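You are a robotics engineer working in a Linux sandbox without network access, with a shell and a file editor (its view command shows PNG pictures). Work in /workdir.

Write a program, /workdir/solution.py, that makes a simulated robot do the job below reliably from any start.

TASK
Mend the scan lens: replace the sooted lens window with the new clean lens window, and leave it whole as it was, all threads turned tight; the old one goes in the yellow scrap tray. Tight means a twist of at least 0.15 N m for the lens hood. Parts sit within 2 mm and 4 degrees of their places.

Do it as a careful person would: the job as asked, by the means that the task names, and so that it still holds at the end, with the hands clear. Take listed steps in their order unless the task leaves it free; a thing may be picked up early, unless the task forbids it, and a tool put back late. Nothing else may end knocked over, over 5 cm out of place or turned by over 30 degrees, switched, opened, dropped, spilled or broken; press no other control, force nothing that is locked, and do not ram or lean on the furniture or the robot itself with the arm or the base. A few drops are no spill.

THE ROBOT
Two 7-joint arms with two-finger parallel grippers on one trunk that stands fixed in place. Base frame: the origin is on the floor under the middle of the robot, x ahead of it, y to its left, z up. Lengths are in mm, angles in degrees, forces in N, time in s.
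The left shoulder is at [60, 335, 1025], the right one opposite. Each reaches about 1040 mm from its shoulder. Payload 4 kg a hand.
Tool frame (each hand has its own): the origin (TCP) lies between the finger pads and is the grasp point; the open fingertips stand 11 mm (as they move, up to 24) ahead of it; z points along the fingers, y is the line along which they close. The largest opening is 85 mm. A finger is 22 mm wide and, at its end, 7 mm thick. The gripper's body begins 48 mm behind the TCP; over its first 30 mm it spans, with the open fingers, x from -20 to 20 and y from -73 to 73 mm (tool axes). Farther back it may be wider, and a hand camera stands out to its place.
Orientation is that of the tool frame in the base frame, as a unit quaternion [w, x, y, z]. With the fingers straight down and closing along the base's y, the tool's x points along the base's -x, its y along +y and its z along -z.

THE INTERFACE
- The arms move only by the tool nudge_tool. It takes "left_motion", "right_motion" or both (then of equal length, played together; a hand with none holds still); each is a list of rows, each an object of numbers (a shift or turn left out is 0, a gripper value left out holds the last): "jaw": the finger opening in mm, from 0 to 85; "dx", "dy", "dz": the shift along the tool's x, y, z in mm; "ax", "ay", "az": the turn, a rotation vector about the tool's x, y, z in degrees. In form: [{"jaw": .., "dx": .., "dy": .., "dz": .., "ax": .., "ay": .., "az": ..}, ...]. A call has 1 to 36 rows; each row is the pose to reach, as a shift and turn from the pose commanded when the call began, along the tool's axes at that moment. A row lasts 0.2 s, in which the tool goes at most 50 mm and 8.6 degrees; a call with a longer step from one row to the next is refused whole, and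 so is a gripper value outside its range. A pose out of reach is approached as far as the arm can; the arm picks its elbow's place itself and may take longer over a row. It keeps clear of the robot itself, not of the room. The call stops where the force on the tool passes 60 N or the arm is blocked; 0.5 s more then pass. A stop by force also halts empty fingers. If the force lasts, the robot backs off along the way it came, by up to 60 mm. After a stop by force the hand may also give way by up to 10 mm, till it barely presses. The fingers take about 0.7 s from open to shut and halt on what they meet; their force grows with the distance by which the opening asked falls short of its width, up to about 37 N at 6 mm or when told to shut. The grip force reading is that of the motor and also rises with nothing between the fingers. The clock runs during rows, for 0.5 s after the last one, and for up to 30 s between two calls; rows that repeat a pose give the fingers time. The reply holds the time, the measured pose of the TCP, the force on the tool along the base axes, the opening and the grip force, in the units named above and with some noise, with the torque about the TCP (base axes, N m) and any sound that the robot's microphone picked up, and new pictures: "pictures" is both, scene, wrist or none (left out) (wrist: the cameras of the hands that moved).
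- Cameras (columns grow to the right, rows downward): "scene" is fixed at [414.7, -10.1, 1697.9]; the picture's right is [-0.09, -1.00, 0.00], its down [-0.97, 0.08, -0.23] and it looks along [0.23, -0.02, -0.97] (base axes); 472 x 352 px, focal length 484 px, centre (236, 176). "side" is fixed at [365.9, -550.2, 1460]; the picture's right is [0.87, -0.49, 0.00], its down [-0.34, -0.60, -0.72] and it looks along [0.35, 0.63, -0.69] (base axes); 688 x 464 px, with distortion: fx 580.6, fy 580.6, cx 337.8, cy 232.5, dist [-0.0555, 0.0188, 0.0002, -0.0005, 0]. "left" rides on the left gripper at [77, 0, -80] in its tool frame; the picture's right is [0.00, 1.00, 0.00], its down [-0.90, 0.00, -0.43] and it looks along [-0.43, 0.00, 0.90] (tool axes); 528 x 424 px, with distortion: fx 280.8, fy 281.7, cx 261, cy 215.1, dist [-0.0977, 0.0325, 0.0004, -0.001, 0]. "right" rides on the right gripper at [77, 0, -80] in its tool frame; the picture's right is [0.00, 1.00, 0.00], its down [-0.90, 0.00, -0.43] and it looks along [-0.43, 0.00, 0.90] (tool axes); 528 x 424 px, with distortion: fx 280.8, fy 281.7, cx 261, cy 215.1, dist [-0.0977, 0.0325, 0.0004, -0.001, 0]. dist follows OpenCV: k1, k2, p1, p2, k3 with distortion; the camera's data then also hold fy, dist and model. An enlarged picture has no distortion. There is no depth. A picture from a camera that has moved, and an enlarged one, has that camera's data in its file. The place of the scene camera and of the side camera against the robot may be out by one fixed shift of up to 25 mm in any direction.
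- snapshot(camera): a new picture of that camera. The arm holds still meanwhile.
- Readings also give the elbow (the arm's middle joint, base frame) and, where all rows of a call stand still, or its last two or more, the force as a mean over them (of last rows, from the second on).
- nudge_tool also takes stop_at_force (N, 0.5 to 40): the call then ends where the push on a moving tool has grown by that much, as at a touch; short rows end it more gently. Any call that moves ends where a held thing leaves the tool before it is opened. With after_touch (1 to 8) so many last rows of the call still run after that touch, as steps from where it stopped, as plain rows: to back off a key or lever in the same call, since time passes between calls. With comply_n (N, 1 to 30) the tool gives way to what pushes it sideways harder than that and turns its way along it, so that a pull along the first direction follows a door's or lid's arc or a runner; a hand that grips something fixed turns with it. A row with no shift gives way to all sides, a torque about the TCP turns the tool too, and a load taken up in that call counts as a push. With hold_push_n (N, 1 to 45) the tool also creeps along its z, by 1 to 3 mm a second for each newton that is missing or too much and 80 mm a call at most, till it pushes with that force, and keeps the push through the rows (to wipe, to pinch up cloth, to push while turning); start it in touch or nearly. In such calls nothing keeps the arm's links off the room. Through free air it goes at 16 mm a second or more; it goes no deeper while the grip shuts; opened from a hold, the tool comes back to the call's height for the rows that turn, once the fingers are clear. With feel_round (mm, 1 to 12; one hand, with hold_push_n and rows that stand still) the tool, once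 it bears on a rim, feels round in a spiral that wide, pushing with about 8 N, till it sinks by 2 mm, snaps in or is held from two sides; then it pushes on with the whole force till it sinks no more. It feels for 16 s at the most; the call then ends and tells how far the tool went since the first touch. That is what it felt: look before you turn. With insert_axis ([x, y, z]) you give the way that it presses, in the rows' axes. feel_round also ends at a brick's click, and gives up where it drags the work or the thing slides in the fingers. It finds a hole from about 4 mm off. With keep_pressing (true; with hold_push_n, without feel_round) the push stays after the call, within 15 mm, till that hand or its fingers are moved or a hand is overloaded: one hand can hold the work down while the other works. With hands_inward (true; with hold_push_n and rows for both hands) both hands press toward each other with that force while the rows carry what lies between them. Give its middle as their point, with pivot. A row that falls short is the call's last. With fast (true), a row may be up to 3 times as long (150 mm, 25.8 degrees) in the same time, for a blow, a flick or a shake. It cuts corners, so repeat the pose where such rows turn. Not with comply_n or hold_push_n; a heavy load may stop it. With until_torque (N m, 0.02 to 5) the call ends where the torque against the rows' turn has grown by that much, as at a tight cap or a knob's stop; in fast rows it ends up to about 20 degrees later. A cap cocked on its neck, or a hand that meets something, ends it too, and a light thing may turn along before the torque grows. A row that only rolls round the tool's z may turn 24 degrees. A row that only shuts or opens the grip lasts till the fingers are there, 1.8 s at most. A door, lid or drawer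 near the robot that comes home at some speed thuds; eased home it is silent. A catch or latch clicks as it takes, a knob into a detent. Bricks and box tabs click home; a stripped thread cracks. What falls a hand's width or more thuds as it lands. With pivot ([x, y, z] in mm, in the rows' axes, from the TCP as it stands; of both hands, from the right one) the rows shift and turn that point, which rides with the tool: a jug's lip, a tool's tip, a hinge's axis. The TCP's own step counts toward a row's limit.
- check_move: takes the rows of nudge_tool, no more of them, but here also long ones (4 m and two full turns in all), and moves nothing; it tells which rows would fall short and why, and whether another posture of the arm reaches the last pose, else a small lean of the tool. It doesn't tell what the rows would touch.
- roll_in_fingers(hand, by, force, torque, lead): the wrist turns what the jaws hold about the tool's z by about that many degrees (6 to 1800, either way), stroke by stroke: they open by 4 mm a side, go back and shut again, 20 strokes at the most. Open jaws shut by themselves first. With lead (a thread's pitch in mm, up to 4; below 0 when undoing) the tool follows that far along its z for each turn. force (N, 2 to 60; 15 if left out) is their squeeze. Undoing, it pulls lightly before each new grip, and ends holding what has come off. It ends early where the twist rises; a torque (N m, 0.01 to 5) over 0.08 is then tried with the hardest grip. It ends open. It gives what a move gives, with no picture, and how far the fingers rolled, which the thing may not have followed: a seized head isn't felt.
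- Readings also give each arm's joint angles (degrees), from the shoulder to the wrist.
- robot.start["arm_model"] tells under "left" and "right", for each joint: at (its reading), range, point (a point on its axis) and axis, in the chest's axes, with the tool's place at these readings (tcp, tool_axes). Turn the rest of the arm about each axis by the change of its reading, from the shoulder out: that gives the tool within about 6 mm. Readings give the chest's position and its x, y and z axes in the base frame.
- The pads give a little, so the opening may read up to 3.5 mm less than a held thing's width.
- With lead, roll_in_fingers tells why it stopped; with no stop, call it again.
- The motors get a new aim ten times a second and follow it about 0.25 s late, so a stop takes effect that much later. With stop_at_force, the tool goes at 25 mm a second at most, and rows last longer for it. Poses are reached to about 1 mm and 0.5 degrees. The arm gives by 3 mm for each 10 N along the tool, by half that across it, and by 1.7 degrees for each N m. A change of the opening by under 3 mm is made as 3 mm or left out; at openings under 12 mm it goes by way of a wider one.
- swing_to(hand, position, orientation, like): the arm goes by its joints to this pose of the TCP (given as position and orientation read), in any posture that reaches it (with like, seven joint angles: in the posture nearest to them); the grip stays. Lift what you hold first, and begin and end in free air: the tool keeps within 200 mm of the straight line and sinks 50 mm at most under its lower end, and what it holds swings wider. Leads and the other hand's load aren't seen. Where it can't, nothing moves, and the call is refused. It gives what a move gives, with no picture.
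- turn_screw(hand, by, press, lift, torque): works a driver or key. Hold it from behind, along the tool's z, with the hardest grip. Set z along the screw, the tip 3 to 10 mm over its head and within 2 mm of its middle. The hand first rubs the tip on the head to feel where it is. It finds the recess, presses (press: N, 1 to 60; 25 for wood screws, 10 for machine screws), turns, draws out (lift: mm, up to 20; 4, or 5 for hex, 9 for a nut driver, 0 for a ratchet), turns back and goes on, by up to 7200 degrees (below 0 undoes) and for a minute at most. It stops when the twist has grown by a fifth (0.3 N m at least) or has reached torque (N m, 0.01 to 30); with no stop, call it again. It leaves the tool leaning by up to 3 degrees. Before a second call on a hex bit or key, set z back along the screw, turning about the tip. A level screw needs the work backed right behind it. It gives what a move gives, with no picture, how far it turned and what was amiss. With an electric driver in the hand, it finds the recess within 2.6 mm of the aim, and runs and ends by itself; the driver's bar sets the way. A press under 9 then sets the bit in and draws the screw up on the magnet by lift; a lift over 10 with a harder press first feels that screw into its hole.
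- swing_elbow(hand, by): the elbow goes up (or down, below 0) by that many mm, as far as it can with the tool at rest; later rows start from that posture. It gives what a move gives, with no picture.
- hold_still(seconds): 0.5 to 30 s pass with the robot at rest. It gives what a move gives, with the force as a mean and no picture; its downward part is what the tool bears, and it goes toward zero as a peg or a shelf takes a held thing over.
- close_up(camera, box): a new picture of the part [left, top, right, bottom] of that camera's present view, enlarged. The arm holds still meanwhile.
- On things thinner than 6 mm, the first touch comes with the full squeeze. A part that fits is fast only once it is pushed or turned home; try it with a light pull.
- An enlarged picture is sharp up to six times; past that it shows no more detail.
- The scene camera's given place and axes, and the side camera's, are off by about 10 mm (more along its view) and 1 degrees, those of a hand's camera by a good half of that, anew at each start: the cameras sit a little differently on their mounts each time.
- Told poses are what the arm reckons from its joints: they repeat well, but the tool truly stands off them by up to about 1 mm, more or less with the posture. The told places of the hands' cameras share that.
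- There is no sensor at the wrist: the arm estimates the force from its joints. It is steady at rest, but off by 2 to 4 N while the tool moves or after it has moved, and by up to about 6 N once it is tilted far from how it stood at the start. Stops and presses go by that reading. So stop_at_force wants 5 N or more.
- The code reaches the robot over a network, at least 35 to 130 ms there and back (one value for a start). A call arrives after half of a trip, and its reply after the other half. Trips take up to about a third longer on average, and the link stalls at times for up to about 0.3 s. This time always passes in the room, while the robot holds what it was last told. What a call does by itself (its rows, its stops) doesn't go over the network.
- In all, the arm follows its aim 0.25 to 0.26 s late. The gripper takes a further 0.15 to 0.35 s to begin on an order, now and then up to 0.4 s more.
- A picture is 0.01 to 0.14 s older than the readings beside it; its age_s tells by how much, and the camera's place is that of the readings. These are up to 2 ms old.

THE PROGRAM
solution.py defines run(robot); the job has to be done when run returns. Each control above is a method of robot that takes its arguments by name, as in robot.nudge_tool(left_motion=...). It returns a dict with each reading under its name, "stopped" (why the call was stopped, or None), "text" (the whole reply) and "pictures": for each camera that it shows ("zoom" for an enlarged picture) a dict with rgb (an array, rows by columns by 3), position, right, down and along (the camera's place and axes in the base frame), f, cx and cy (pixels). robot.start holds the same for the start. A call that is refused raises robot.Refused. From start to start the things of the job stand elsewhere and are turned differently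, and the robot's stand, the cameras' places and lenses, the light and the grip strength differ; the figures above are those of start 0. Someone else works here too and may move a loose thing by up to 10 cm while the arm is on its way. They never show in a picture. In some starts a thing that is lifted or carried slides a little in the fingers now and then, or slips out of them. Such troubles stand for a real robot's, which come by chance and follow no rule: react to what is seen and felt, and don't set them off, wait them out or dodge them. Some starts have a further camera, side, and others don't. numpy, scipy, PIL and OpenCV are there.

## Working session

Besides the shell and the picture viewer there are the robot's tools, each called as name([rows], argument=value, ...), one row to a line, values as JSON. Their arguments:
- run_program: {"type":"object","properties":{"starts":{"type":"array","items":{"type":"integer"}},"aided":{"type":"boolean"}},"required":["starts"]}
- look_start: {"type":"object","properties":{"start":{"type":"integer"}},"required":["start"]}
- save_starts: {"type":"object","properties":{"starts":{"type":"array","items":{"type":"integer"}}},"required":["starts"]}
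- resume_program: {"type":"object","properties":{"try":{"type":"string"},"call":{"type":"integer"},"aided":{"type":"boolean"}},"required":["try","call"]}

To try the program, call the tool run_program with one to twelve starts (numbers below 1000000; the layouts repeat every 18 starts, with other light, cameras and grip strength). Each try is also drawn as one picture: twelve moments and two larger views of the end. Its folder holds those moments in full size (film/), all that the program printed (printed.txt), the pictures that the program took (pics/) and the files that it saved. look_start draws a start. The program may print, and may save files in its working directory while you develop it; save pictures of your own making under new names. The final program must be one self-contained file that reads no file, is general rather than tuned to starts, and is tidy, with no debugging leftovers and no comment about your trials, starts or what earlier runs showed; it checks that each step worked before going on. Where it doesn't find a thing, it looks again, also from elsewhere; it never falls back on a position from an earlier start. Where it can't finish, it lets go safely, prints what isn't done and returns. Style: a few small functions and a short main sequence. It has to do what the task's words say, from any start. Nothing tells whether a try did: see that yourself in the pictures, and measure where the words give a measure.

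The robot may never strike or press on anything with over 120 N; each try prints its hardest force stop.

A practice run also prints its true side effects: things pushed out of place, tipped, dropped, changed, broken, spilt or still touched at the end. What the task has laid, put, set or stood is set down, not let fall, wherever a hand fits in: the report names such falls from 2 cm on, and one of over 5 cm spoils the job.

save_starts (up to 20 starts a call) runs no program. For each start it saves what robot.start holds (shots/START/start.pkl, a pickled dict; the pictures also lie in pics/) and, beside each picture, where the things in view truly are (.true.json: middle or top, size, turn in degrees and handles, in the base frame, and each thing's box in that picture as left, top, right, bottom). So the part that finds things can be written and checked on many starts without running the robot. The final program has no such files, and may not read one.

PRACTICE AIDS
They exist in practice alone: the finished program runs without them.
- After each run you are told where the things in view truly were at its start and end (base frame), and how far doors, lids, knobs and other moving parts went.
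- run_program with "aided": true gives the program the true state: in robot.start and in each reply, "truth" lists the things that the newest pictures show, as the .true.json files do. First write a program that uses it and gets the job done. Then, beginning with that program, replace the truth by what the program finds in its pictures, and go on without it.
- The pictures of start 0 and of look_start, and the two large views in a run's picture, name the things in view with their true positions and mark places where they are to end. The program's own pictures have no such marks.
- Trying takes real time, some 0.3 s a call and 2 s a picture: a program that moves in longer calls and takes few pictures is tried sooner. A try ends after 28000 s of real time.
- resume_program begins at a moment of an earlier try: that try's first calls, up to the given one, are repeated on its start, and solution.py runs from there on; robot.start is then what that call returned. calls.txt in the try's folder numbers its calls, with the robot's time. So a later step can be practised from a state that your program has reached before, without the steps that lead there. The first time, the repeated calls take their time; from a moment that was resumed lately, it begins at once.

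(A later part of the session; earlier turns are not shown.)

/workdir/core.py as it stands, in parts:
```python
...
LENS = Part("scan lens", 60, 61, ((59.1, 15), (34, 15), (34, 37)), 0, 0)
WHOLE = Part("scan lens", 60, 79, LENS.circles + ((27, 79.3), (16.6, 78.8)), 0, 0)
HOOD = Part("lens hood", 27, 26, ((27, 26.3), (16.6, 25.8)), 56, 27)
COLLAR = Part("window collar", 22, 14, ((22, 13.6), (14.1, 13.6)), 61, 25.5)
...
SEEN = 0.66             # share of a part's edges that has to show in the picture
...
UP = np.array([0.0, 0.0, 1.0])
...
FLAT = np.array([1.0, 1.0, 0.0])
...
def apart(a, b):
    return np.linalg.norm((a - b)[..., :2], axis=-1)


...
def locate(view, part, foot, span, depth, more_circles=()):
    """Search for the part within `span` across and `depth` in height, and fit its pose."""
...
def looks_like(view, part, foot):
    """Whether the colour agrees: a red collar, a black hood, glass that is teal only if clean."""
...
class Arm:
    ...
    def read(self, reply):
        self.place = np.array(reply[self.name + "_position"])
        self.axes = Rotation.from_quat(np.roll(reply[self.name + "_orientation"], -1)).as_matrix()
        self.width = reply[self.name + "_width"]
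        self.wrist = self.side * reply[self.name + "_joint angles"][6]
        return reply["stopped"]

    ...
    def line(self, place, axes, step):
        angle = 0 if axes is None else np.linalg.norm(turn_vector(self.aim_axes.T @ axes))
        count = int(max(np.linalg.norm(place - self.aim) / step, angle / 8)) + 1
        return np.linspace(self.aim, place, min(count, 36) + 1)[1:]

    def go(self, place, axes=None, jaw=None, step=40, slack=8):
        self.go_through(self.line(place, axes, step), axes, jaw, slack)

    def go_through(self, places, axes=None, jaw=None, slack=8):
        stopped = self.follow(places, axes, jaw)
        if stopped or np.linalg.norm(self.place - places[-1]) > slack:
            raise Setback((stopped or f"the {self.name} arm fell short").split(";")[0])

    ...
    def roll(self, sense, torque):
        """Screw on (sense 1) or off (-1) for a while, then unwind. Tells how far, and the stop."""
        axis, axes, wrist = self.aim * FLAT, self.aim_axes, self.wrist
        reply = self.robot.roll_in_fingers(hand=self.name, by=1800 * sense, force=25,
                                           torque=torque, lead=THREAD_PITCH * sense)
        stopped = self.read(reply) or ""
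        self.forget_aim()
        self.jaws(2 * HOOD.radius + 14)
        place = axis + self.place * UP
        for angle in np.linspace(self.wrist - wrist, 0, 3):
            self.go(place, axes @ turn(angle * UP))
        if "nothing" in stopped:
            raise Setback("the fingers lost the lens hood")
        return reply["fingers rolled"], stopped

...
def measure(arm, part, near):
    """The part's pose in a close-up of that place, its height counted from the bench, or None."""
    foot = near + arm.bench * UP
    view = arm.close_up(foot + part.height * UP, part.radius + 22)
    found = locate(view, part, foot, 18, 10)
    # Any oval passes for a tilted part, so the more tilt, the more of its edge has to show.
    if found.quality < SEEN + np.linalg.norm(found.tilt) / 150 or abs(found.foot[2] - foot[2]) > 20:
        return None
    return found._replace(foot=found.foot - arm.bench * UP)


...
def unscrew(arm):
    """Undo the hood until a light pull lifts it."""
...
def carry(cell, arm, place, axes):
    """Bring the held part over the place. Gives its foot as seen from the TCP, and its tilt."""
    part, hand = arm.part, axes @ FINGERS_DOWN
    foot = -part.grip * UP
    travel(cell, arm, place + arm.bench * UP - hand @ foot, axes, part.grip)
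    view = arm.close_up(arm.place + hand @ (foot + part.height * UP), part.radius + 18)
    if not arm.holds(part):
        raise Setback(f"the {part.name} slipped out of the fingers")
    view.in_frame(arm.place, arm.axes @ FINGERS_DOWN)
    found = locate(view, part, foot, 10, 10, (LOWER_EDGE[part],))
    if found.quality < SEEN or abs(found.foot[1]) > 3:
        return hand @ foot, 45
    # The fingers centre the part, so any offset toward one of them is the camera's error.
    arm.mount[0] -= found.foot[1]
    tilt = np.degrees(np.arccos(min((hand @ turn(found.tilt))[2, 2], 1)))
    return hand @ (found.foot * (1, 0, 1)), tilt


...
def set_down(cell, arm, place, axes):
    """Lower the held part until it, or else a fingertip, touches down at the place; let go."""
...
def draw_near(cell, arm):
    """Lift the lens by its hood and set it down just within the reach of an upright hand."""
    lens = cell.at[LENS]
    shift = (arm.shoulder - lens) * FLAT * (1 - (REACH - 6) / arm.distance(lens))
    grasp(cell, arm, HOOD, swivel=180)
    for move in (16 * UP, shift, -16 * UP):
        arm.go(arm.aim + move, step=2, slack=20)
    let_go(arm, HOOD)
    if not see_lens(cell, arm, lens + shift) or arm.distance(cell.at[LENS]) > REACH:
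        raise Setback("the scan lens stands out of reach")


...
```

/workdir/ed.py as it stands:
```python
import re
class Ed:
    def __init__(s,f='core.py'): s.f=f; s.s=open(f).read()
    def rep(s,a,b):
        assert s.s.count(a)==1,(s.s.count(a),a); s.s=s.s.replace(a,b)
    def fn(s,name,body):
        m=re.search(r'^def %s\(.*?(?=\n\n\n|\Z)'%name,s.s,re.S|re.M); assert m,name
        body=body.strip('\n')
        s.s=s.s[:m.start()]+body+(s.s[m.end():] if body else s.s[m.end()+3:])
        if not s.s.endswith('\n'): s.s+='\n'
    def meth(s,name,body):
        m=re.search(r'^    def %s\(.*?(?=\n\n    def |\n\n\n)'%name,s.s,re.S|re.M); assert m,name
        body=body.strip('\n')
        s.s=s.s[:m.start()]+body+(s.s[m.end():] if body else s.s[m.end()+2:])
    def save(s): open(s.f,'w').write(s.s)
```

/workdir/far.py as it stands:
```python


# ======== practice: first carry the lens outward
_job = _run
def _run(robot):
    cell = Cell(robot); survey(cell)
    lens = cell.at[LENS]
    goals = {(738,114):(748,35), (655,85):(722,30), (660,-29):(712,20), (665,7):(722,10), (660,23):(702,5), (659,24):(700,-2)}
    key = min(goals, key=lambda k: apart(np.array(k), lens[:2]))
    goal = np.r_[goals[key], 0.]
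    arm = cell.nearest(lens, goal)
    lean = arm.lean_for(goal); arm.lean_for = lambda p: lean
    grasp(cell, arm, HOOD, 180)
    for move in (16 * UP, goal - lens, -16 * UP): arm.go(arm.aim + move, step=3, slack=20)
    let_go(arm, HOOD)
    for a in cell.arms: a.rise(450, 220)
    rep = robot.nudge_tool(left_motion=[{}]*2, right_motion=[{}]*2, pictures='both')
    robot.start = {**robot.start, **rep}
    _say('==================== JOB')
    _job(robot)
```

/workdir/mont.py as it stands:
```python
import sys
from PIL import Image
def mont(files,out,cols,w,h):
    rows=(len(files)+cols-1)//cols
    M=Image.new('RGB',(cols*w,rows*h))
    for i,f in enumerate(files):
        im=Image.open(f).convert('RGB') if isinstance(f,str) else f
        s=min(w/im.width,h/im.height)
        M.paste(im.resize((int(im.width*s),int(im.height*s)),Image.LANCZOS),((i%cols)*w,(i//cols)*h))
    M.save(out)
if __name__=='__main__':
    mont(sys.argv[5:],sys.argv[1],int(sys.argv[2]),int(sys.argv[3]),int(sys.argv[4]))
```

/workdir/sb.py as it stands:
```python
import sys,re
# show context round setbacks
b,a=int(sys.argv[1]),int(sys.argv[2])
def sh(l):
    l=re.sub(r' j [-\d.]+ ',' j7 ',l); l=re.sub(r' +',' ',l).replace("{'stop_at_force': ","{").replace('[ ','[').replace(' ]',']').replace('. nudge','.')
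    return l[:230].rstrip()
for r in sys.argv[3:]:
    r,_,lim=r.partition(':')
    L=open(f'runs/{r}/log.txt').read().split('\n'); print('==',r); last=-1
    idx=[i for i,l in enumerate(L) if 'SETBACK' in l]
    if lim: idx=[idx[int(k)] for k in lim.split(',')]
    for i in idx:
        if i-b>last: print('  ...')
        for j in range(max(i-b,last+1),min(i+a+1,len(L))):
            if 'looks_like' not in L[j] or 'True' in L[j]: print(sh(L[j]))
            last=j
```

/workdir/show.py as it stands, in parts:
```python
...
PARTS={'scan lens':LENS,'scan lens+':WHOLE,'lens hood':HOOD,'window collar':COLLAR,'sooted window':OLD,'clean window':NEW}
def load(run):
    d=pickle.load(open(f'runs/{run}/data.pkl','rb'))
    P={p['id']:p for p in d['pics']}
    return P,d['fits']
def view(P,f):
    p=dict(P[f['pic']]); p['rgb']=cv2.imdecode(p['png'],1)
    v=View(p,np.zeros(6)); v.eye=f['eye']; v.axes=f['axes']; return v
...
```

```bash
cd /workdir && for s in 4 16; do echo == $s; awk '/\] draw_near /,/\] unscrew/' runs/024_start$s/log.txt | grep -v "TRUE.*\(collar\|sooted\)" | cut -c1-200 | sed 's/  */ /g' | head -24; done; python3 sb.py 9 2 024_start16:0,1,2
```

```text
== 4
[131 210s] draw_near left
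[131 210s] grasp left lens hood
[132 212s] . nudge r [429.8, -379.8, 1059.8] z [0. 0.1] w 85.1 F [0.7, -0.3, -1.8] j 92.5 130.0
[133 216s] . nudge l [720.3, 29.7, 867.9] z [ 5.2 -2.5] w 73.9 F [-0.6, -2.0, -1.5] j 29.5 -7.4
[135 218s] locate pic135 lens hood [720.95 29.87 792.18] 18 -> ([721.44 28.02 792.46] [0.08 0.07 0. ] 0.98) err [ 0.44 -0.98 -0.54]
[136 220s] . nudge l [718.4, 27.7, 845.7] z [ 5.3 -2.7] w 73.9 F [-0.3, -0.7, 0.7] j 32.8 -8.3
[137 221s] . nudge l {'stop_at_force': 10} [720.7, 27.2, 819.5] z [ 5.2 -2.7] w 73.9 F [-0.1, 0.5, -0.7] j 33.8 -8.5
[138 223s] . nudge l [721.3, 28.7, 820.4] z [ 5.3 -2.5] w 53.8 F [0.2, 2.8, -0.2] j 33.8 -8.5
[139 225s] . nudge l [719.8, 28.5, 820.5] z [ 4.6 -2.3] w 53.8 F [3.0, 1.8, -12.5] j 32.6 -8.1
[139 225s] TRUE scan lens [719.0, 29.0, 771.0] tilt 0 yaw -47.0
[139 225s] TRUE lens hood [719.0, 29.0, 806.0] tilt 0 yaw -43.0
[140 227s] . nudge l [701.5, 33.3, 820.6] z [ 4.5 -2.3] w 53.8 F [2.3, -4.2, -12.6] j 41.4 -11.0
[140 227s] TRUE scan lens [701.0, 34.0, 771.0] tilt 0 yaw -54.0
[140 227s] TRUE lens hood [701.0, 34.0, 806.0] tilt 0 yaw -43.0
[141 230s] . nudge l [701.5, 33.2, 820.6] z [ 4.8 -2.3] w 53.8 F [-6.0, -0.8, -0.9] j 41.7 -11.2
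[142 231s] . nudge l [701.7, 33.1, 820.9] z [ 4.9 -2.4] w 67.8 F [-0.1, -1.0, -1.0] j 41.8 -11.2
[143 232s] . nudge l [702.2, 36.3, 853.3] z [ 5.4 -2.6] w 67.8 F [-0.5, -1.8, -0.1] j 41.1 -10.6
[145 234s] best_fit pic145 scan lens 3 -> ([701.64 32.56 739.32] [0. 0. 0.] 0.77) err [ 0.64 -1.44 -0.68]
[145 234s] grasp left lens hood
[146 235s] . nudge l [702.0, 35.9, 867.3] z [ 5.4 -2.6] w 67.8 F [0.0, -1.2, -1.0] j 39.8 -10.2
[147 239s] . nudge l [703.1, 31.2, 866.8] z [-0.1 -0. ] w 73.9 F [-0.3, -1.1, -1.1] j 17.8 123.7
[149 240s] locate pic149 lens hood [702.13 30.7 792.46] 18 -> ([701.17 32.63 792.71] [ 0.19 -0.35 0. ] 0.98) err [ 0.17 -1.37 -0.29]
[150 241s] . nudge l [701.8, 32.8, 845.6] z [-0.1 -0. ] w 73.9 F [-0.7, -1.8, -0.2] j 22.9 121.3
[151 243s] . nudge l {'stop_at_force': 10} [702.0, 33.4, 819.0] z [-0.1 -0. ] w 73.9 F [0.3, -0.9, -1.6] j 26.2 120.1
== 16
[135 225s] draw_near left
[135 225s] grasp left lens hood
[136 228s] . nudge r [429.3, -379.6, 1059.8] z [ 0.1 -0.1] w 85.0 F [0.4, 0.5, -0.3] j 92.4 126.7
[137 232s] . nudge l [747.7, 34.6, 868.9] z [ 9.2 -4. ] w 74.1 F [1.9, 2.2, 4.1] j 29.6 -9.1
[139 234s] locate pic139 lens hood [748.29 33.89 793.59] 18 -> ([748.66 33.04 793.83] [ 0.13 -0.05 0. ] 0.97) err [0.66 0.04 0.83]
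[140 236s] . nudge l [745.0, 34.4, 845.4] z [ 9.3 -4.1] w 74.1 F [1.8, 2.4, 1.2] j 33.7 -10.4
[141 238s] . nudge l {'stop_at_force': 10} [748.6, 33.4, 820.0] z [ 9.2 -4. ] w 74.1 F [3.1, 2.1, 3.9] j 33.8 -10.4
[142 239s] . nudge l [748.8, 34.0, 820.4] z [ 9.3 -3.9] w 53.8 F [2.4, 1.8, 4.1] j 33.8 -10.5
[143 242s] . nudge l [746.2, 34.0, 820.6] z [ 8.3 -3.6] w 53.8 F [3.1, 3.0, -5.7] j 32.5 -10.0
[143 242s] TRUE scan lens [745.0, 33.0, 770.0] tilt 0 yaw -54.0
[143 242s] TRUE lens hood [745.0, 33.0, 806.0] tilt 0 yaw -54.0
[144 246s] . nudge l [709.5, 49.8, 820.5] z [ 8.3 -3.7] w 53.8 F [3.1, -0.3, -10.7] j 50.0 -16.1
[144 246s] TRUE scan lens [709.0, 49.0, 771.0] tilt 0 yaw -68.0
[144 246s] TRUE lens hood [709.0, 49.0, 806.0] tilt 0 yaw -54.0
[145 249s] . nudge l [712.6, 48.2, 820.6] z [ 9.2 -4. ] w 53.8 F [-1.2, 3.6, 1.5] j 50.4 -16.4
[145 249s] TRUE scan lens [712.0, 47.0, 771.0] tilt 0 yaw -69.0
[145 249s] TRUE lens hood [712.0, 47.0, 806.0] tilt 0 yaw -54.0
[146 250s] . nudge l [712.1, 48.5, 820.4] z [ 9.4 -4.1] w 67.9 F [1.6, 1.6, 2.5] j 50.8 -16.6
[147 251s] . nudge l [706.3, 51.3, 854.5] z [ 9.4 -4.1] w 67.9 F [1.5, 0.4, 1.5] j 51.0 -16.1
[149 252s] best_fit pic149 scan lens 3 -> ([713.08 47.59 740.39] [0. 0. 0.] 0.79) err [1.08 0.59 0.39]
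[149 252s] grasp left lens hood
[150 254s] . nudge l [706.6, 51.3, 868.6] z [ 9.4 -4.2] w 67.9 F [0.2, 3.3, 1.0] j 49.8 -15.4
[151 258s] . nudge l [713.2, 46.9, 867.9] z [-0.1 0.2] w 74.1 F [-0.2, -0.7, 1.3] j 14.3 124.0
[153 259s] locate pic153 lens hood [713.45 46.74 793.83] 18 -> ([712.75 47.02 793.87] [ 0.05 -0.37 0. ] 0.99) err [0.75 0.02 0.87]
== 024_start16
  ...
[176 376s] TRUE sooted lens window [994.0, -1063.0, 18.0] tilt 90 yaw 121.0
[178 377s] locate pic178 window collar [713.08 47.59 801.59] 18 -> ([710.73 45.75 793.01] [3.37 -6.87 0.] 0.71) err [29.73 -79.25 53.01]
[179 379s] . l [709.4, 45.5, 834.7] z [0. -0.1] w 64.0 F [0.1, 1.7, 2.0] j7 125.5
[180 380s] . l {10} [709.3, 45.2, 817.6] z [-0.1 -0.1] w 64.0 F [1.1, 1.9, 1.2] j7 125.2
[181 382s] . l [709.1, 46.0, 818.2] z [-0.1 -0.] w 44.5 F [-1.5, 2.8, 3.6] j7 125.2
[181 382s] lift_collar left
[182 390s] . l [701.3, 49.5, 819.5] z [-2.7 0.6] w 44.5 F [1.6, 4.0, -0.2] j7 126.3 stops so far: 1 stopped in row 36 (left hand): the arm was blocked
[182 390s] TRUE scan lens [704.0, 51.0, 770.0] tilt 0 yaw -69.0
[182 390s] TRUE window collar [677.0, 128.0, 747.0] tilt 180 yaw 102.0
[182 390s] SETBACK in lift_collar : stopped in row 36 (left hand): the arm was blocked
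[182 390s] free_hands
[182 390s] park left (left)
[182 390s] free_place window collar (left) -> [608.29 115.89 0.]
[182 390s] set_down left [608.29 115.89 0.]
[183 392s] . l [695.8, 52.3, 820.3] z [-4.6 1.1] w 44.5 F [0.5, 3.2, -0.1] j7 127.0 stops so far: 2 stopped in row 3 (left hand): the arm was blocked
[183 392s] TRUE scan lens [698.0, 54.0, 770.0] tilt 0 yaw -69.0
[183 392s] TRUE window collar [674.0, 132.0, 747.0] tilt 180 yaw 97.0
[183 392s] SETBACK in carry : stopped in row 3 (left hand): the arm was blocked
[183 392s] free_hands
[183 392s] park left (left)
[183 392s] free_place window collar (left) -> [634.29 181.89 0.]
[183 392s] set_down left [634.29 181.89 0.]
[184 393s] . l [697.4, 51.7, 853.6] z [-4.2 1.] w 30.0 F [0.4, 2.0, 2.6] j7 128.0 stops so far: 2 stopped in row 3 (left hand): the held thing left the tool
[184 393s] TRUE scan lens [693.0, 57.0, 770.0] tilt 0 yaw -69.0
[184 393s] TRUE window collar [672.0, 136.0, 747.0] tilt 180 yaw 93.0
[184 393s] SETBACK in carry : stopped in row 3 (left hand): the held thing left the tool
[184 393s] free_hands
[185 397s] . l [429.2, 380.1, 1059.5] z [0.5 -0.2] w 85.0 F [2.4, 1.1, 0.4] j7 152.3 stops so far: 2
```

View /workdir/runs/024_start16/film.png

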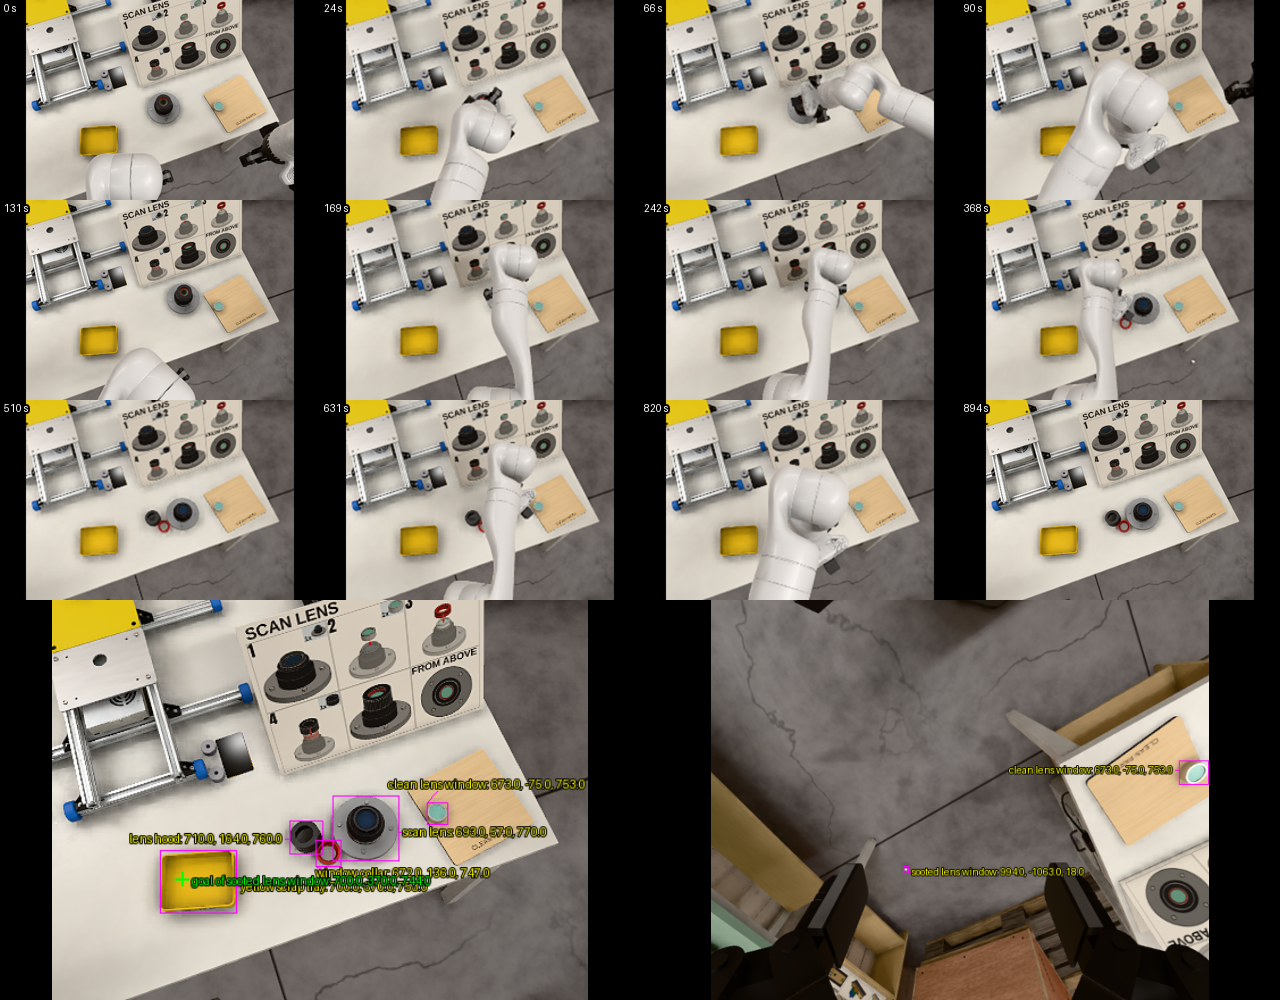

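```bash
cd /workdir && sed -n '/^\[153 /,/^\[178 /p' runs/024_start16/log.txt | cut -c1-330 | sed 's/  */ /g'; ls runs/024_start16/film | head -20
```

```text
[153 259s] locate pic153 lens hood [713.45 46.74 793.83] 18 -> ([712.75 47.02 793.87] [ 0.05 -0.37 0. ] 0.99) err [0.75 0.02 0.87]
[154 261s] . nudge l [712.7, 47.2, 846.5] z [-0.1 0.2] w 74.1 F [1.1, 3.3, 2.1] j 19.0 122.0
[155 262s] . nudge l {'stop_at_force': 10} [712.9, 47.3, 821.3] z [-0.1 0.2] w 74.1 F [1.2, 2.6, 3.8] j 22.4 120.1
[156 264s] . nudge l [712.7, 47.6, 821.8] z [-0.1 0.2] w 53.8 F [1.5, 4.4, 4.2] j 22.3 120.1
[156 264s] unscrew left
[157 327s] . roll_ l {'by': -1800, 'force': 25, 'torque': 0.3, 'lead': -1.0} [713.7, 47.2, 824.9] z [ 0.4 -0.3] w 66.7 F [1.4, 1.9, 2.6] j 25.3 -148.8 fingers rolled: -820.0 strokes: 5
[157 327s] TRUE lens hood [712.0, 47.0, 808.0] tilt 0 yaw 45.0
[158 328s] . nudge l [713.7, 47.2, 824.9] z [ 0.4 -0.3] w 66.7 F [1.3, 2.1, 2.6] j 25.3 -148.8
[159 329s] . nudge l [712.5, 46.9, 826.2] z [0.1 0.4] w 66.7 F [2.5, 2.7, -0.4] j 23.4 -138.1
[160 333s] . nudge l [712.2, 47.3, 825.4] z [-0.2 0.4] w 66.7 F [1.6, 0.5, 2.2] j 22.5 -6.4
[161 337s] . nudge l [713.1, 47.3, 825.3] z [-0.2 0.2] w 66.7 F [1.5, 0.6, 2.5] j 21.9 125.7
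[162 349s] . roll_ l {'by': -1800, 'force': 25, 'torque': 0.15, 'lead': -1.0} [712.5, 48.8, 831.1] z [0. 0.] w 53.8 F [1.1, 2.6, 0.5] j 23.9 -157.4 fingers rolled: -290.0 strokes: 2 stopped: it has come off its thread and is still held
[162 349s] TRUE lens hood [713.0, 48.0, 814.0] tilt 0 yaw -25.0
[163 351s] . nudge l [712.5, 48.8, 831.1] z [0. 0.] w 67.9 F [1.1, 2.7, 1.1] j 23.9 -157.4
[163 351s] TRUE lens hood [712.0, 47.0, 809.0] tilt 0 yaw -26.0
[164 352s] . nudge l [712.9, 47.0, 831.4] z [0. 0.] w 67.9 F [2.0, 1.1, 2.5] j 23.0 -150.9
[165 356s] . nudge l [712.5, 47.1, 831.6] z [-0.1 0.1] w 67.9 F [1.1, 2.0, 2.1] j 22.1 -12.5
[166 360s] . nudge l [712.7, 46.8, 831.5] z [0.1 0.1] w 67.9 F [3.4, 1.0, 2.7] j 22.1 126.0
[167 361s] . nudge l [712.3, 47.3, 831.7] z [-0.1 0.2] w 53.4 F [0.8, 3.1, 3.0] j 22.0 125.9
[168 363s] . nudge l [712.8, 46.5, 836.8] z [0.1 0.1] w 53.4 F [2.5, 1.1, 1.2] j 21.5 126.0
[168 363s] TRUE lens hood [713.0, 46.0, 814.0] tilt 0 yaw -26.0
[168 363s] park left (left)
[168 363s] free_place lens hood (left) -> [726.29 171.89 0. ] 
[168 363s] set_down left [726.29 171.89 0. ] 
[169 364s] . nudge l [712.9, 46.4, 850.2] z [0.1 0.1] w 53.4 F [1.7, 2.3, -0.7] j 19.1 126.4
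[169 364s] TRUE lens hood [713.0, 46.0, 827.0] tilt 0 yaw -26.0
[170 366s] . nudge l [726.4, 172.3, 803.7] z [-0. 0.1] w 53.4 F [0.8, 1.3, -0.4] j 39.9 123.4
[170 366s] TRUE window collar [683.0, 126.0, 751.0] tilt 176 yaw 108.0
[170 366s] TRUE lens hood [724.0, 170.0, 784.0] tilt 45 yaw -23.0
[170 366s] TRUE sooted lens window [446.0, 231.0, 154.0] tilt 84 yaw 176.0
[171 368s] TRUE window collar [682.0, 126.0, 747.0] tilt 180 yaw 108.0
[171 368s] TRUE sooted lens window [486.0, -204.0, 18.0] tilt 90 yaw 120.0
[172 368s] TRUE sooted lens window [504.0, -234.0, 18.0] tilt 90 yaw -59.0
[172 368s] locate pic172 lens hood [ -0. -0. -27.] 10 -> ([-11.7 0.88 -27.22] [3.8 3.52 0. ] 0.23) err [-735.7 -169.12 -775.22]
[172 368s] carry left [726.29 171.89 0. ] -> ([ 0. 0. -27.] 45) 
[173 371s] . nudge l {'stop_at_force': 7} [726.0, 172.1, 787.6] z [-0. 0.1] w 53.4 F [2.2, 2.3, 2.8] j 41.0 123.2 stopped in row 12 (left hand): FORCE
[173 371s] TRUE lens hood [723.0, 170.0, 768.0] tilt 45 yaw -23.0
[173 371s] TRUE sooted lens window [865.0, -844.0, 18.0] tilt 90 yaw 121.0
[174 373s] . nudge l [726.0, 172.1, 787.6] z [-0. 0.1] w 67.9 F [1.9, 2.4, 2.8] j 41.0 123.2
[174 373s] TRUE lens hood [712.0, 161.0, 760.0] tilt 16 yaw -15.0
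[174 373s] TRUE sooted lens window [945.0, -981.0, 18.0] tilt 90 yaw 121.0
[175 374s] . nudge l [726.4, 172.4, 823.0] z [0. 0.] w 67.9 F [3.3, 1.5, 3.7] j 38.8 123.7
[175 374s] TRUE sooted lens window [984.0, -1047.0, 18.0] tilt 90 yaw 121.0
[175 374s] take_off window collar
[175 374s] grasp left window collar
[176 376s] . nudge l [712.6, 47.9, 868.6] z [-0.1 -0.1] w 64.0 F [1.6, 0.9, -0.6] j 16.6 127.2
[176 376s] TRUE sooted lens window [994.0, -1063.0, 18.0] tilt 90 yaw 121.0
[178 377s] locate pic178 window collar [713.08 47.59 801.59] 18 -> ([710.73 45.75 793.01] [ 3.37 -6.87 0. ] 0.71) err [ 29.73 -79.25 53.01]
00_0s.png
01_24s.png
02_66s.png
03_90s.png
04_131s.png
05_169s.png
06_242s.png
07_368s.png
08_510s.png
09_631s.png
10_820s.png
11_894s.png
```

```bash
cd /workdir && python3 - <<'E'
import glob,re,numpy as np
cl=[];sl=[]
for f in sorted(glob.glob('runs/0[12]*_start*/log.txt')):
    if int(f[5:8])<13: continue
    L=open(f).read()
    m=re.search(r'\] unscrew.*?\] set_down.*?TRUE lens hood \[[\d.-]+, [\d.-]+, ([\d.]+)\]',L,re.S)
    if m and int(f[5:8])>=21: cl.append(float(m[1])-13-815)
    for m in re.finditer(r'locate pic(\d+) (lens hood|window collar|sooted window|clean window) \[ *-0\. +-0\. +(-[\d.]+) *\] \d+ -> \(\[([^\]]*)\] \[([^\]]*)\] ([\d.]+)',L):
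        ft=np.array(m[4].split(),float); ft[2]-=float(m[3]); t=np.array(m[5].split(),float)
        if abs(ft[0])>2.5 or abs(ft[2])>2.5 or np.linalg.norm(t)>4: sl.append((f[5:-8],m[1],m[2][-6:],ft[[0,2]].round().tolist(),round(np.linalg.norm(t)),m[6]))
print('hood rim over collar',sorted(cl))
for s in sl:
    if not (s[2]=='s hood' and int(s[1])<100 and abs(s[3][0])<2 and s[4]<3): print(*s)
E
cat > t17.py <<'E'
from show import *
import glob,collections
C=collections.Counter()
for d in sorted(glob.glob('runs/0[12][1257]_start*')):
    try: P,F=load(d[5:])
    except Exception: continue
    for f in {f['pic']:f for f in F}.values():
        if f['part'] in ('lens hood','window collar','sooted window','clean window') and f['stack'][-1] in('grasp','check_seat','scrap','find_part') and f['res'][2]>0.7:
            C[f['part'],f['stack'][-1],bool(looks_like(view(P,f),PARTS[f['part']],f['res'][0]))]+=1
for k in sorted(C): print(k,C[k])
E
python3 t17.py
```

```text
hood rim over collar [-1.0, 0.0, 1.0, 1.0, 1.0, 2.0, 2.0, 2.0, 2.0, 3.0, 3.0, 3.0, 3.0, 4.0, 5.0, 5.0, 5.0, 6.0, 6.0, 6.0, 6.0, 6.0, 7.0, 7.0, 7.0, 7.0, 8.0, 8.0]
015_start11 99 collar [-0.0, -5.0] 1 0.92
015_start11 203 window [-3.0, 2.0] 16 0.83
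015_start11 206 window [-3.0, 2.0] 16 0.91
015_start13 137 window [4.0, -4.0] 13 0.68
015_start13 140 window [4.0, -2.0] 11 0.56
015_start17 122 window [1.0, -3.0] 1 0.98
015_start17 206 s hood [-1.0, 0.0] 4 0.81
015_start3 160 collar [0.0, -3.0] 2 0.81
015_start5 164 collar [-0.0, 12.0] 0 0.89
015_start5 173 collar [-0.0, 12.0] 1 0.90
015_start5 178 collar [0.0, -1.0] 4 0.33
015_start5 203 collar [1.0, 4.0] 1 0.86
015_start5 224 s hood [1.0, -3.0] 0 0.85
015_start7 146 collar [-0.0, 4.0] 0 0.89
016_start0 134 s hood [13.0, -11.0] 2 0.69
016_start9 131 s hood [-3.0, -1.0] 7 0.34
017_start28 347 window [1.0, -3.0] 1 0.83
017_start28 394 window [1.0, -3.0] 1 0.83
017_start30 84 collar [0.0, -4.0] 1 0.87
017_start34 68 s hood [-1.0, -8.0] 3 0.89
017_start34 264 window [-1.0, 2.0] 11 0.92
017_start34 267 window [0.0, 2.0] 11 0.88
021_start28 152 collar [1.0, -7.0] 1 0.75
021_start67 139 window [5.0, -4.0] 12 0.65
021_start67 142 window [5.0, -4.0] 13 0.63
021_start69 135 collar [1.0, -5.0] 2 0.96
021_start69 173 window [-0.0, -3.0] 0 0.93
021_start69 215 s hood [2.0, -3.0] 4 0.86
021_start69 218 s hood [2.0, -3.0] 4 0.89
021_start73 113 window [3.0, 1.0] 0 0.95
021_start73 335 s hood [1.0, -5.0] 1 0.84
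021_start76 171 collar [0.0, 5.0] 1 0.88
021_start76 174 collar [0.0, 5.0] 1 0.93
021_start76 201 collar [-0.0, -3.0] 0 0.85
021_start80 227 collar [-0.0, 3.0] 1 0.86
022_start85 141 window [4.0, -2.0] 16 0.82
022_start85 144 window [3.0, -3.0] 11 0.55
022_start86 168 window [-2.0, 3.0] 1 0.99
022_start89 121 window [3.0, -2.0] 2 0.98
022_start93 187 collar [-3.0, -0.0] 7 0.89
022_start93 190 collar [-2.0, -0.0] 7 0.93
022_start94 198 s hood [0.0, -4.0] 1 0.86
024_start1 180 s hood [0.0, -5.0] 1 0.84
024_start12 168 s hood [0.0, -3.0] 1 0.86
024_start12 243 collar [-1.0, -5.0] 1 0.74
024_start16 172 s hood [-12.0, -0.0] 5 0.23
024_start4 176 s hood [-1.0, -3.0] 1 0.90
('clean window', 'check_seat', True) 43
('clean window', 'find_part', True) 99
('clean window', 'grasp', False) 1
('clean window', 'grasp', True) 64
('lens hood', 'check_seat', True) 85
('lens hood', 'find_part', True) 42
('lens hood', 'grasp', True) 144
('sooted window', 'find_part', True) 5
('sooted window', 'grasp', True) 49
('sooted window', 'scrap', True) 45
('window collar', 'check_seat', True) 43
('window collar', 'find_part', True) 14
('window collar', 'grasp', True) 94
```

```bash
cd /workdir && python3 - <<'E'
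from ed import Ed
e=Ed('core.py')
e.fn('travel','''
def travel(cell, arm, place, axes, jaw=None):
    """Go over the place, low over the bench, but well clear of the lens even if a part slides."""
    part = arm.part
    below, top = (part.grip, part.seat + part.height + 14) if part else (45, WHOLE.height + 4)

    def lowest(points):
        return arm.bench + below + np.clip(top + 80 - apart(points, cell.at[LENS]), 42, top)

    if arm.aim[2] < lowest(arm.aim) - 2:
        arm.go(arm.aim * FLAT + lowest(arm.aim) * UP, step=10)
    above = place * FLAT + max(place[2], lowest(place)) * UP
    path = arm.line(above, axes, 25)
    path[:, 2] = np.maximum(path[:, 2], lowest(path))
    arm.go_through(path, axes, jaw)
''')
e.rep("hand @ foot, axes, part.grip)","hand @ foot, axes)")
e.rep("        place = axis + self.place * UP\n","        place = axis + min(self.place[2], self.bench + HOOD.seat + HOOD.grip) * UP\n")
e.rep('''    for move in (16 * UP, shift, -16 * UP):
        arm.go(arm.aim + move, step=2, slack=20)''','''    for move in (10 * UP, shift, -10 * UP):
        arm.go(arm.aim + move, step=6, slack=20)''')
e.rep('''    if found.quality < SEEN + np.linalg.norm(found.tilt) / 150 or abs(found.foot[2] - foot[2]) > 20:
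''','''    if (found.quality < SEEN + np.linalg.norm(found.tilt) / 150 or abs(found.foot[2] - foot[2]) > 20
            or part == COLLAR and not looks_like(view, part, found.foot)):
''')
e.save()
E
cat > marg.py <<'E'
import glob,re,sys,numpy as np,collections
np.set_printoptions(suppress=True,precision=2,linewidth=200)
G=collections.defaultdict(list)
V=r'\(\[([^\]]*)\] \[([^\]]*)\] ([\d.]+)\)'
a=lambda s:np.array(s.split(),float)
for f in sorted(glob.glob(f'runs/{sys.argv[1]}_start*/log.txt')):
    L=open(f).read()
    for m in re.finditer(r'check_seat \w+ (\w+ \w+) (\d+)\n(?:.*TRUE.*\n)*.*fit pic.*?-> '+V+r'.*\n(?:.*TRUE.*\n)*.*locate.*?-> '+V,L):
        d=a(m[6])-a(m[3]); G['seat '+m[1]+m[2]].append((np.hypot(*d[:2]),d[2]-int(m[2]),np.linalg.norm(a(m[7])),float(m[5]),float(m[8])))
    for m in re.finditer(r'fit_mount -> \(\[([^\]]*)\] \[([^\]]*)\] ([\d.]+)',L): G['mount err'].append((float(m[3]),))
    for m in re.finditer(r'locate pic\d+ (scan lens\+|\w+ \w+) \[([^\]]*)\] (\d+) -> '+V+r' err \[([^\]]*)\]',L):
        if m[3]=='10' or np.linalg.norm(a(m[7]))<8: G['q '+m[1]+' '+m[3]].append((float(m[6]),np.linalg.norm(a(m[5]))))
for k,g in sorted(G.items()):
    g=np.array(g); print(k,len(g),'min',g.min(0),'p5',np.percentile(g,5,axis=0),'p95',np.percentile(g,95,axis=0),'max',g.max(0))
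E
python3 marg.py '02[124]'
```

```text
mount err 320 min [0.02] p5 [0.11] p95 [0.49] max [0.6]
q clean window 10 37 min [0.55 0.16] p5 [0.65 0.31] p95 [ 0.99 12.41] max [ 0.99 15.75]
q clean window 18 130 min [0.7  0.01] p5 [0.83 0.08] p95 [1.   3.13] max [ 1.   15.28]
q lens hood 10 71 min [0.23 0.15] p5 [0.82 0.27] p95 [0.93 1.5 ] max [0.95 5.18]
q lens hood 18 183 min [0.88 0.03] p5 [0.91 0.1 ] p95 [1.   1.37] max [1.  9.5]
q scan lens+ 15 15 min [0.81 0.02] p5 [0.82 0.1 ] p95 [0.89 0.69] max [0.9  0.75]
q scan lens+ 30 264 min [0.76 0.03] p5 [0.81 0.09] p95 [0.94 0.83] max [0.96 1.18]
q sooted window 10 27 min [0.89 0.08] p5 [0.92 0.11] p95 [0.98 1.07] max [1.   2.22]
q sooted window 18 60 min [0.78 0.03] p5 [0.88 0.06] p95 [1.   0.71] max [1.   1.15]
q window collar 10 62 min [0.74 0.12] p5 [0.75 0.14] p95 [0.94 1.24] max [0.96 7.28]
q window collar 18 98 min [0.74 0.  ] p5 [0.79 0.04] p95 [1.   0.42] max [1.   1.52]
```

```bash
cd /workdir && grep -A4 "\] check_seat" runs/022_start87/log.txt | cut -c1-170 | head -12
```

```text
[145 340s] check_seat  right clean window 56
[147 341s]    best_fit pic147 scan lens  3 -> ([631.92 -81.4  741.09] [0. 0. 0.] 0.89) err [0.92 0.6  1.09]
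[149 342s]    locate pic149 clean window [631.92 -81.4  796.64] 18 -> ([632.71 -81.65 797.12] [0.02 0.03 0.  ] 0.95) err [1.71 0.35 1.12]
[149 342s] put_on  window collar
[149 342s] take_for  window collar [631.92 -81.4    0.  ]
--
[166 363s] check_seat  right window collar 61
[168 364s]    best_fit pic168 scan lens  3 -> ([631.74 -81.54 741.45] [0. 0. 0.] 0.88) err [0.74 0.46 1.45]
[170 366s]    locate pic170 window collar [631.74 -81.54 801.64] 18 -> ([631.99 -81.72 802.05] [-0.09 -0.36  0.  ] 0.80) err [0.99 0.28 1.05]
[170 366s] screw_on  lens hood
[170 366s] put_on  lens hood
--
```

```bash
cd /workdir && python3 - <<'E'
s=open('marg.py').read()
s=s.replace(r"check_seat \w+ (", r"check_seat +\w+ (").replace(r".*locate.*?-> '+V,L):",r".*locate.*?\[([^\]]*)\] 18 -> '+V,L):")
s=s.replace("d=a(m[6])-a(m[3]); G['seat '+m[1]+m[2]].append((np.hypot(*d[:2]),d[2]-int(m[2]),np.linalg.norm(a(m[7])),float(m[5]),float(m[8])))",
"d=a(m[7])-a(m[3]); b=a(re.findall(r'fit_mount -> \\(\\[[^\\]]*\\] \\[([^\\]]*)\\]',L[:m.start()])[-1 if 'right' in m[0][:25] else -6])[2]; G['seat '+m[1]+m[2]].append((np.hypot(*d[:2]),a(m[7])[2]-b-int(m[2]),np.linalg.norm(a(m[8])),float(m[5]),float(m[9])))")
open('marg.py','w').write(s)
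E
python3 marg.py '02[24]' | grep seat; cat core.py debug.py far.py > solution.py; sed -i 's/(16 \* UP, goal - lens, -16 \* UP): arm.go(arm.aim + move, step=3/(10 * UP, goal - lens, -10 * UP): arm.go(arm.aim + move, step=6/' far.py; cat core.py debug.py far.py > solution.py
```

```text
seat clean window56 15 min [0.12 0.05 0.04 0.75 0.7 ] p5 [0.3  0.07 0.07 0.79 0.76] p95 [1.04 1.02 0.76 0.93 0.99] max [1.1  1.87 1.27 0.96 1.  ]
seat lens hood53 15 min [ 0.02 -0.3   0.17  0.77  0.92] p5 [ 0.05 -0.24  0.17  0.78  0.92] p95 [0.35 0.42 1.26 0.92 1.  ] max [0.36 0.52 1.3  0.93 1.  ]
seat lens hood56 15 min [ 0.01 -0.09  0.15  0.77  0.89] p5 [ 0.05 -0.06  0.16  0.79  0.9 ] p95 [0.39 0.75 1.32 0.94 1.  ] max [0.4  0.81 1.34 0.96 1.  ]
seat window collar61 15 min [0.14 0.16 0.04 0.77 0.74] p5 [0.23 0.19 0.04 0.8  0.77] p95 [0.91 0.61 0.38 0.94 0.97] max [0.99 0.8  0.4  0.95 0.98]
```

run_program(starts=[16,34,22,28], aided=true)

```text
start 16: the program ran to its end; ended at 734 s after 359 calls; force stops 0; side effects: none; picture: runs/025_start16/film.png
truly, at the start (base frame, mm): scan lens middle [738.0, 114.0, 770.0], turned -53.0 degrees; clean lens window middle [673.0, -75.0, 753.0], turned -176.0 degrees; window collar middle [738.0, 114.0, 808.0], turned -53.0 degrees; lens hood middle [738.0, 114.0, 806.0], turned -53.0 degrees; sooted lens window middle [738.0, 114.0, 803.0], turned -53.0 degrees; lens scrap top [700.0, 370.0, 744.0], turned -105.0 degrees; lens parts board middle [669.0, -141.0, 743.0], turned -81.0 degrees; yellow scrap tray middle [700.0, 370.0, 753.0], turned -105.0 degrees
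truly, at the end (base frame, mm): scan lens middle [711.0, 50.0, 770.0], turned -60.0 degrees; clean lens window middle [711.0, 49.0, 803.0], turned -161.0 degrees; window collar middle [711.0, 49.0, 808.0], turned -61.0 degrees; lens hood middle [711.0, 50.0, 805.0], turned -82.0 degrees; sooted lens window middle [695.0, 363.0, 751.0], turned -32.0 degrees; lens scrap top [700.0, 370.0, 744.0], turned -105.0 degrees; yellow scrap tray middle [700.0, 370.0, 753.0], turned -105.0 degrees
truly, parts that move: amber laser shield slides from 0 (shut) to 165 (open) mm: 165 at the start, 165 to 165 on the way, 165 at the end
Setback: the left arm fell short
The scan lens is mended and the sooted window lies in the scrap tray.

start 34: the program ran to its end; ended at 644 s after 314 calls; force stops 0; side effects: none; picture: runs/025_start34/film.png
truly, at the start (base frame, mm): scan lens middle [738.0, 114.0, 770.0], turned -53.0 degrees; clean lens window middle [673.0, -75.0, 753.0], turned -176.0 degrees; window collar middle [738.0, 114.0, 808.0], turned -53.0 degrees; lens hood middle [738.0, 114.0, 806.0], turned -53.0 degrees; sooted lens window middle [738.0, 114.0, 803.0], turned -53.0 degrees; lens scrap top [700.0, 370.0, 744.0], turned -105.0 degrees; yellow scrap tray middle [700.0, 370.0, 753.0], turned -105.0 degrees; lens parts board middle [669.0, -141.0, 743.0], turned -81.0 degrees
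truly, at the end (base frame, mm): scan lens middle [710.0, 54.0, 770.0], turned -59.0 degrees; clean lens window middle [709.0, 54.0, 803.0], turned -162.0 degrees; window collar middle [709.0, 54.0, 808.0], turned -59.0 degrees; lens hood middle [710.0, 54.0, 805.0], turned -82.0 degrees; sooted lens window middle [694.0, 365.0, 751.0], turned -29.0 degrees; lens scrap top [700.0, 370.0, 744.0], turned -105.0 degrees; yellow scrap tray middle [700.0, 370.0, 753.0], turned -105.0 degrees
truly, parts that move: amber laser shield slides from 0 (shut) to 165 (open) mm: 165 at the start, 165 to 165 on the way, 165 at the end
The scan lens is mended and the sooted window lies in the scrap tray.

start 22: the program ran to its end; ended at 638 s after 314 calls; force stops 0; side effects: none; picture: runs/025_start22/film.png
truly, at the start (base frame, mm): scan lens middle [655.0, 85.0, 770.0], turned -43.0 degrees; clean lens window middle [731.0, -96.0, 753.0], turned -126.0 degrees; window collar middle [655.0, 85.0, 808.0], turned -43.0 degrees; lens hood middle [655.0, 85.0, 806.0], turned -43.0 degrees; sooted lens window middle [655.0, 85.0, 803.0], turned -43.0 degrees; lens scrap top [723.0, 308.0, 744.0], turned -65.0 degrees; yellow scrap tray middle [723.0, 308.0, 753.0], turned -65.0 degrees; lens parts board middle [689.0, -173.0, 743.0], turned -86.0 degrees
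truly, at the end (base frame, mm): scan lens middle [704.0, 40.0, 770.0], turned -46.0 degrees; clean lens window middle [704.0, 40.0, 803.0], turned -110.0 degrees; window collar middle [704.0, 40.0, 808.0], turned -32.0 degrees; lens hood middle [704.0, 40.0, 805.0], turned -73.0 degrees; sooted lens window middle [717.0, 307.0, 751.0], turned -22.0 degrees; lens scrap top [723.0, 308.0, 744.0], turned -65.0 degrees; yellow scrap tray middle [723.0, 308.0, 753.0], turned -65.0 degrees
The scan lens is mended and the sooted window lies in the scrap tray.

start 28: the program ran to its end; ended at 601 s after 291 calls; force stops 0; side effects: none; picture: runs/025_start28/film.png
truly, at the start (base frame, mm): scan lens middle [665.0, 7.0, 770.0], turned -142.0 degrees; clean lens window middle [540.0, -95.0, 753.0], turned 74.0 degrees; window collar middle [665.0, 7.0, 808.0], turned -142.0 degrees; lens hood middle [665.0, 7.0, 806.0], turned -142.0 degrees; sooted lens window middle [665.0, 7.0, 803.0], turned -142.0 degrees; lens scrap top [810.0, 102.0, 744.0], turned -146.0 degrees; lens parts board middle [532.0, -192.0, 743.0], turned -148.0 degrees; scan lens leaflet middle [737.0, -316.0, 873.0], turned -134.0 degrees
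truly, at the end (base frame, mm): scan lens middle [697.0, 22.0, 770.0], turned -144.0 degrees; clean lens window middle [697.0, 22.0, 803.0], turned 87.0 degrees; window collar middle [697.0, 21.0, 808.0], turned -145.0 degrees; lens hood middle [697.0, 22.0, 805.0], turned -169.0 degrees; sooted lens window middle [800.0, 104.0, 751.0], turned -137.0 degrees; lens scrap top [810.0, 102.0, 744.0], turned -146.0 degrees; lens parts board middle [532.0, -192.0, 743.0], turned -148.0 degrees; scan lens leaflet middle [737.0, -316.0, 873.0], turned -134.0 degrees; amber laser shield middle [846.0, -457.0, 1060.0], slid to 165.0 (shut 0.0, open 165.0); filter plug middle [516.0, -361.0, 628.0], turned -45.0 degrees
truly, parts that move: amber laser shield slides from 0 (shut) to 165 (open) mm: 165 at the start, 165 to 165 on the way, 165 at the end
The scan lens is mended and the sooted window lies in the scrap tray.
```

```bash
cd /workdir && python3 sb.py 7 1 025_start16; awk '/\] draw_near /,/\] unscrew/' runs/025_start34/log.txt | grep -v "TRUE.*\(collar\|sooted\|hood\)" | cut -c1-200 | sed 's/  */ /g' | sed -n 8,17p; for s in 16 34 22 28; do awk '/\] unscrew/,/\] take_off/' runs/025_start$s/log.txt | grep "TRUE lens hood\|carry" | tail -5 | head -3| sed 's/  */ /g' | cut -c1-90 | tr '\n' ' '; echo; done; python3 marg.py '025' | grep seat
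```

```text
== 025_start16
  ...
[245 484s] . l {7} [710.7, 48.9, 830.6] z [-0.1 0.2] w 35.5 F [1.7, 1.5, 3.4] j7 124.7 stopped in row 16 (left hand): FORCE
[245 484s] TRUE clean lens window [710.0, 49.0, 808.0] tilt 3 yaw -160.0
[246 501s] . l {'hold_push_n': 7, 'feel_round': 3} [711.1, 49.4, 825.9] z [0.4 1.2] w 35.5 F [1.6, 9.9, 8.5] j7 122.3 the left tool went since the first touch: [-0.8, -0.3, 0.0]
[246 501s] TRUE clean lens window [711.0, 49.0, 804.0] tilt 1 yaw -158.0
[246 501s] ease_in -> True
[247 503s] . l [711.0, 49.7, 825.8] z [0.4 1.2] w 50.3 F [2.0, 1.2, 1.4] j7 122.3
[248 504s] . l [708.1, 40.6, 856.5] z [-0.2 0.7] w 50.3 F [1.4, 2.0, 0.3] j7 124.9
[248 504s] SETBACK in insert : the left arm fell short
[248 504s] free_hands
[138 217s] . nudge l [747.8, 36.6, 820.6] z [ 9.6 -4.3] w 54.0 F [-1.9, 1.6, 2.1] j 36.2 -11.4
[139 218s] . nudge l [746.7, 37.1, 820.6] z [ 9.3 -4.2] w 54.0 F [-0.3, 0.2, -7.7] j 35.8 -11.1
[139 218s] TRUE scan lens [747.0, 37.0, 771.0] tilt 0 yaw -55.0
[140 220s] . nudge l [708.3, 54.0, 820.6] z [ 9.5 -4.2] w 54.0 F [0.1, -0.2, -12.6] j 53.2 -16.4
[140 220s] TRUE scan lens [709.0, 54.0, 771.0] tilt 0 yaw -58.0
[141 221s] . nudge l [708.3, 54.0, 820.6] z [ 9.5 -4.2] w 54.0 F [-6.2, 2.6, 1.1] j 53.2 -16.4
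[142 223s] . nudge l [708.3, 53.0, 819.3] z [ 9.5 -4.2] w 68.0 F [0.1, 0.9, 2.4] j 53.4 -16.6
[143 224s] . nudge l [702.9, 56.0, 853.1] z [ 9.6 -4.3] w 68.0 F [-1.0, 1.3, 0.4] j 53.5 -16.1
[145 225s] best_fit pic145 scan lens 3 -> ([709.69 54.44 740.15] [0. 0. 0.] 0.87) err [-0.31 0.44 0.15]
[145 225s] grasp left lens hood
[168 348s] TRUE lens hood [712.0, 49.0, 814.0] tilt 0 yaw -25.0 [169 350s] TRUE lens hood [712.0, 49.0, 848.0] tilt 0 yaw -25.0 [170 352s] TRUE lens hood [703.0, 174.0, 803.0] tilt 1 yaw 0.0 
[164 334s] TRUE lens hood [710.0, 54.0, 813.0] tilt 0 yaw -26.0 [165 336s] TRUE lens hood [709.0, 54.0, 849.0] tilt 0 yaw -26.0 [166 337s] TRUE lens hood [737.0, 177.0, 803.0] tilt 0 yaw -15.0 
[164 328s] TRUE lens hood [704.0, 41.0, 813.0] tilt 0 yaw -14.0 [165 329s] TRUE lens hood [704.0, 41.0, 848.0] tilt 0 yaw -14.0 [166 331s] TRUE lens hood [735.0, 163.0, 803.0] tilt 1 yaw -4.0 
[156 322s] TRUE lens hood [698.0, 22.0, 813.0] tilt 0 yaw -111.0 [157 324s] TRUE lens hood [699.0, 22.0, 850.0] tilt 0 yaw -111.0 [158 326s] TRUE lens hood [576.0, -8.0, 805.0] tilt 0 yaw -119.0 
seat clean window56 4 min [ 0.41 -0.31  0.16  0.85  0.93] p5 [ 0.45 -0.28  0.16  0.85  0.93] p95 [0.74 0.35 0.29 0.88 0.99] max [0.74 0.4  0.3  0.88 0.99]
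seat lens hood53 4 min [ 0.12 -0.11  0.21  0.78  0.91] p5 [ 0.13 -0.11  0.21  0.79  0.91] p95 [0.22 0.24 1.05 0.86 0.98] max [0.22 0.26 1.15 0.87 0.99]
seat lens hood56 4 min [ 0.12 -0.08  0.24  0.77  0.93] p5 [ 0.13 -0.06  0.27  0.78  0.93] p95 [0.28 0.58 1.12 0.88 1.  ] max [0.3  0.65 1.23 0.89 1.  ]
seat window collar61 4 min [ 0.08 -0.12  0.07  0.82  0.86] p5 [ 0.09 -0.05  0.08  0.82  0.88] p95 [0.81 0.53 0.4  0.86 0.98] max [0.82 0.55 0.43 0.86 0.98]
```

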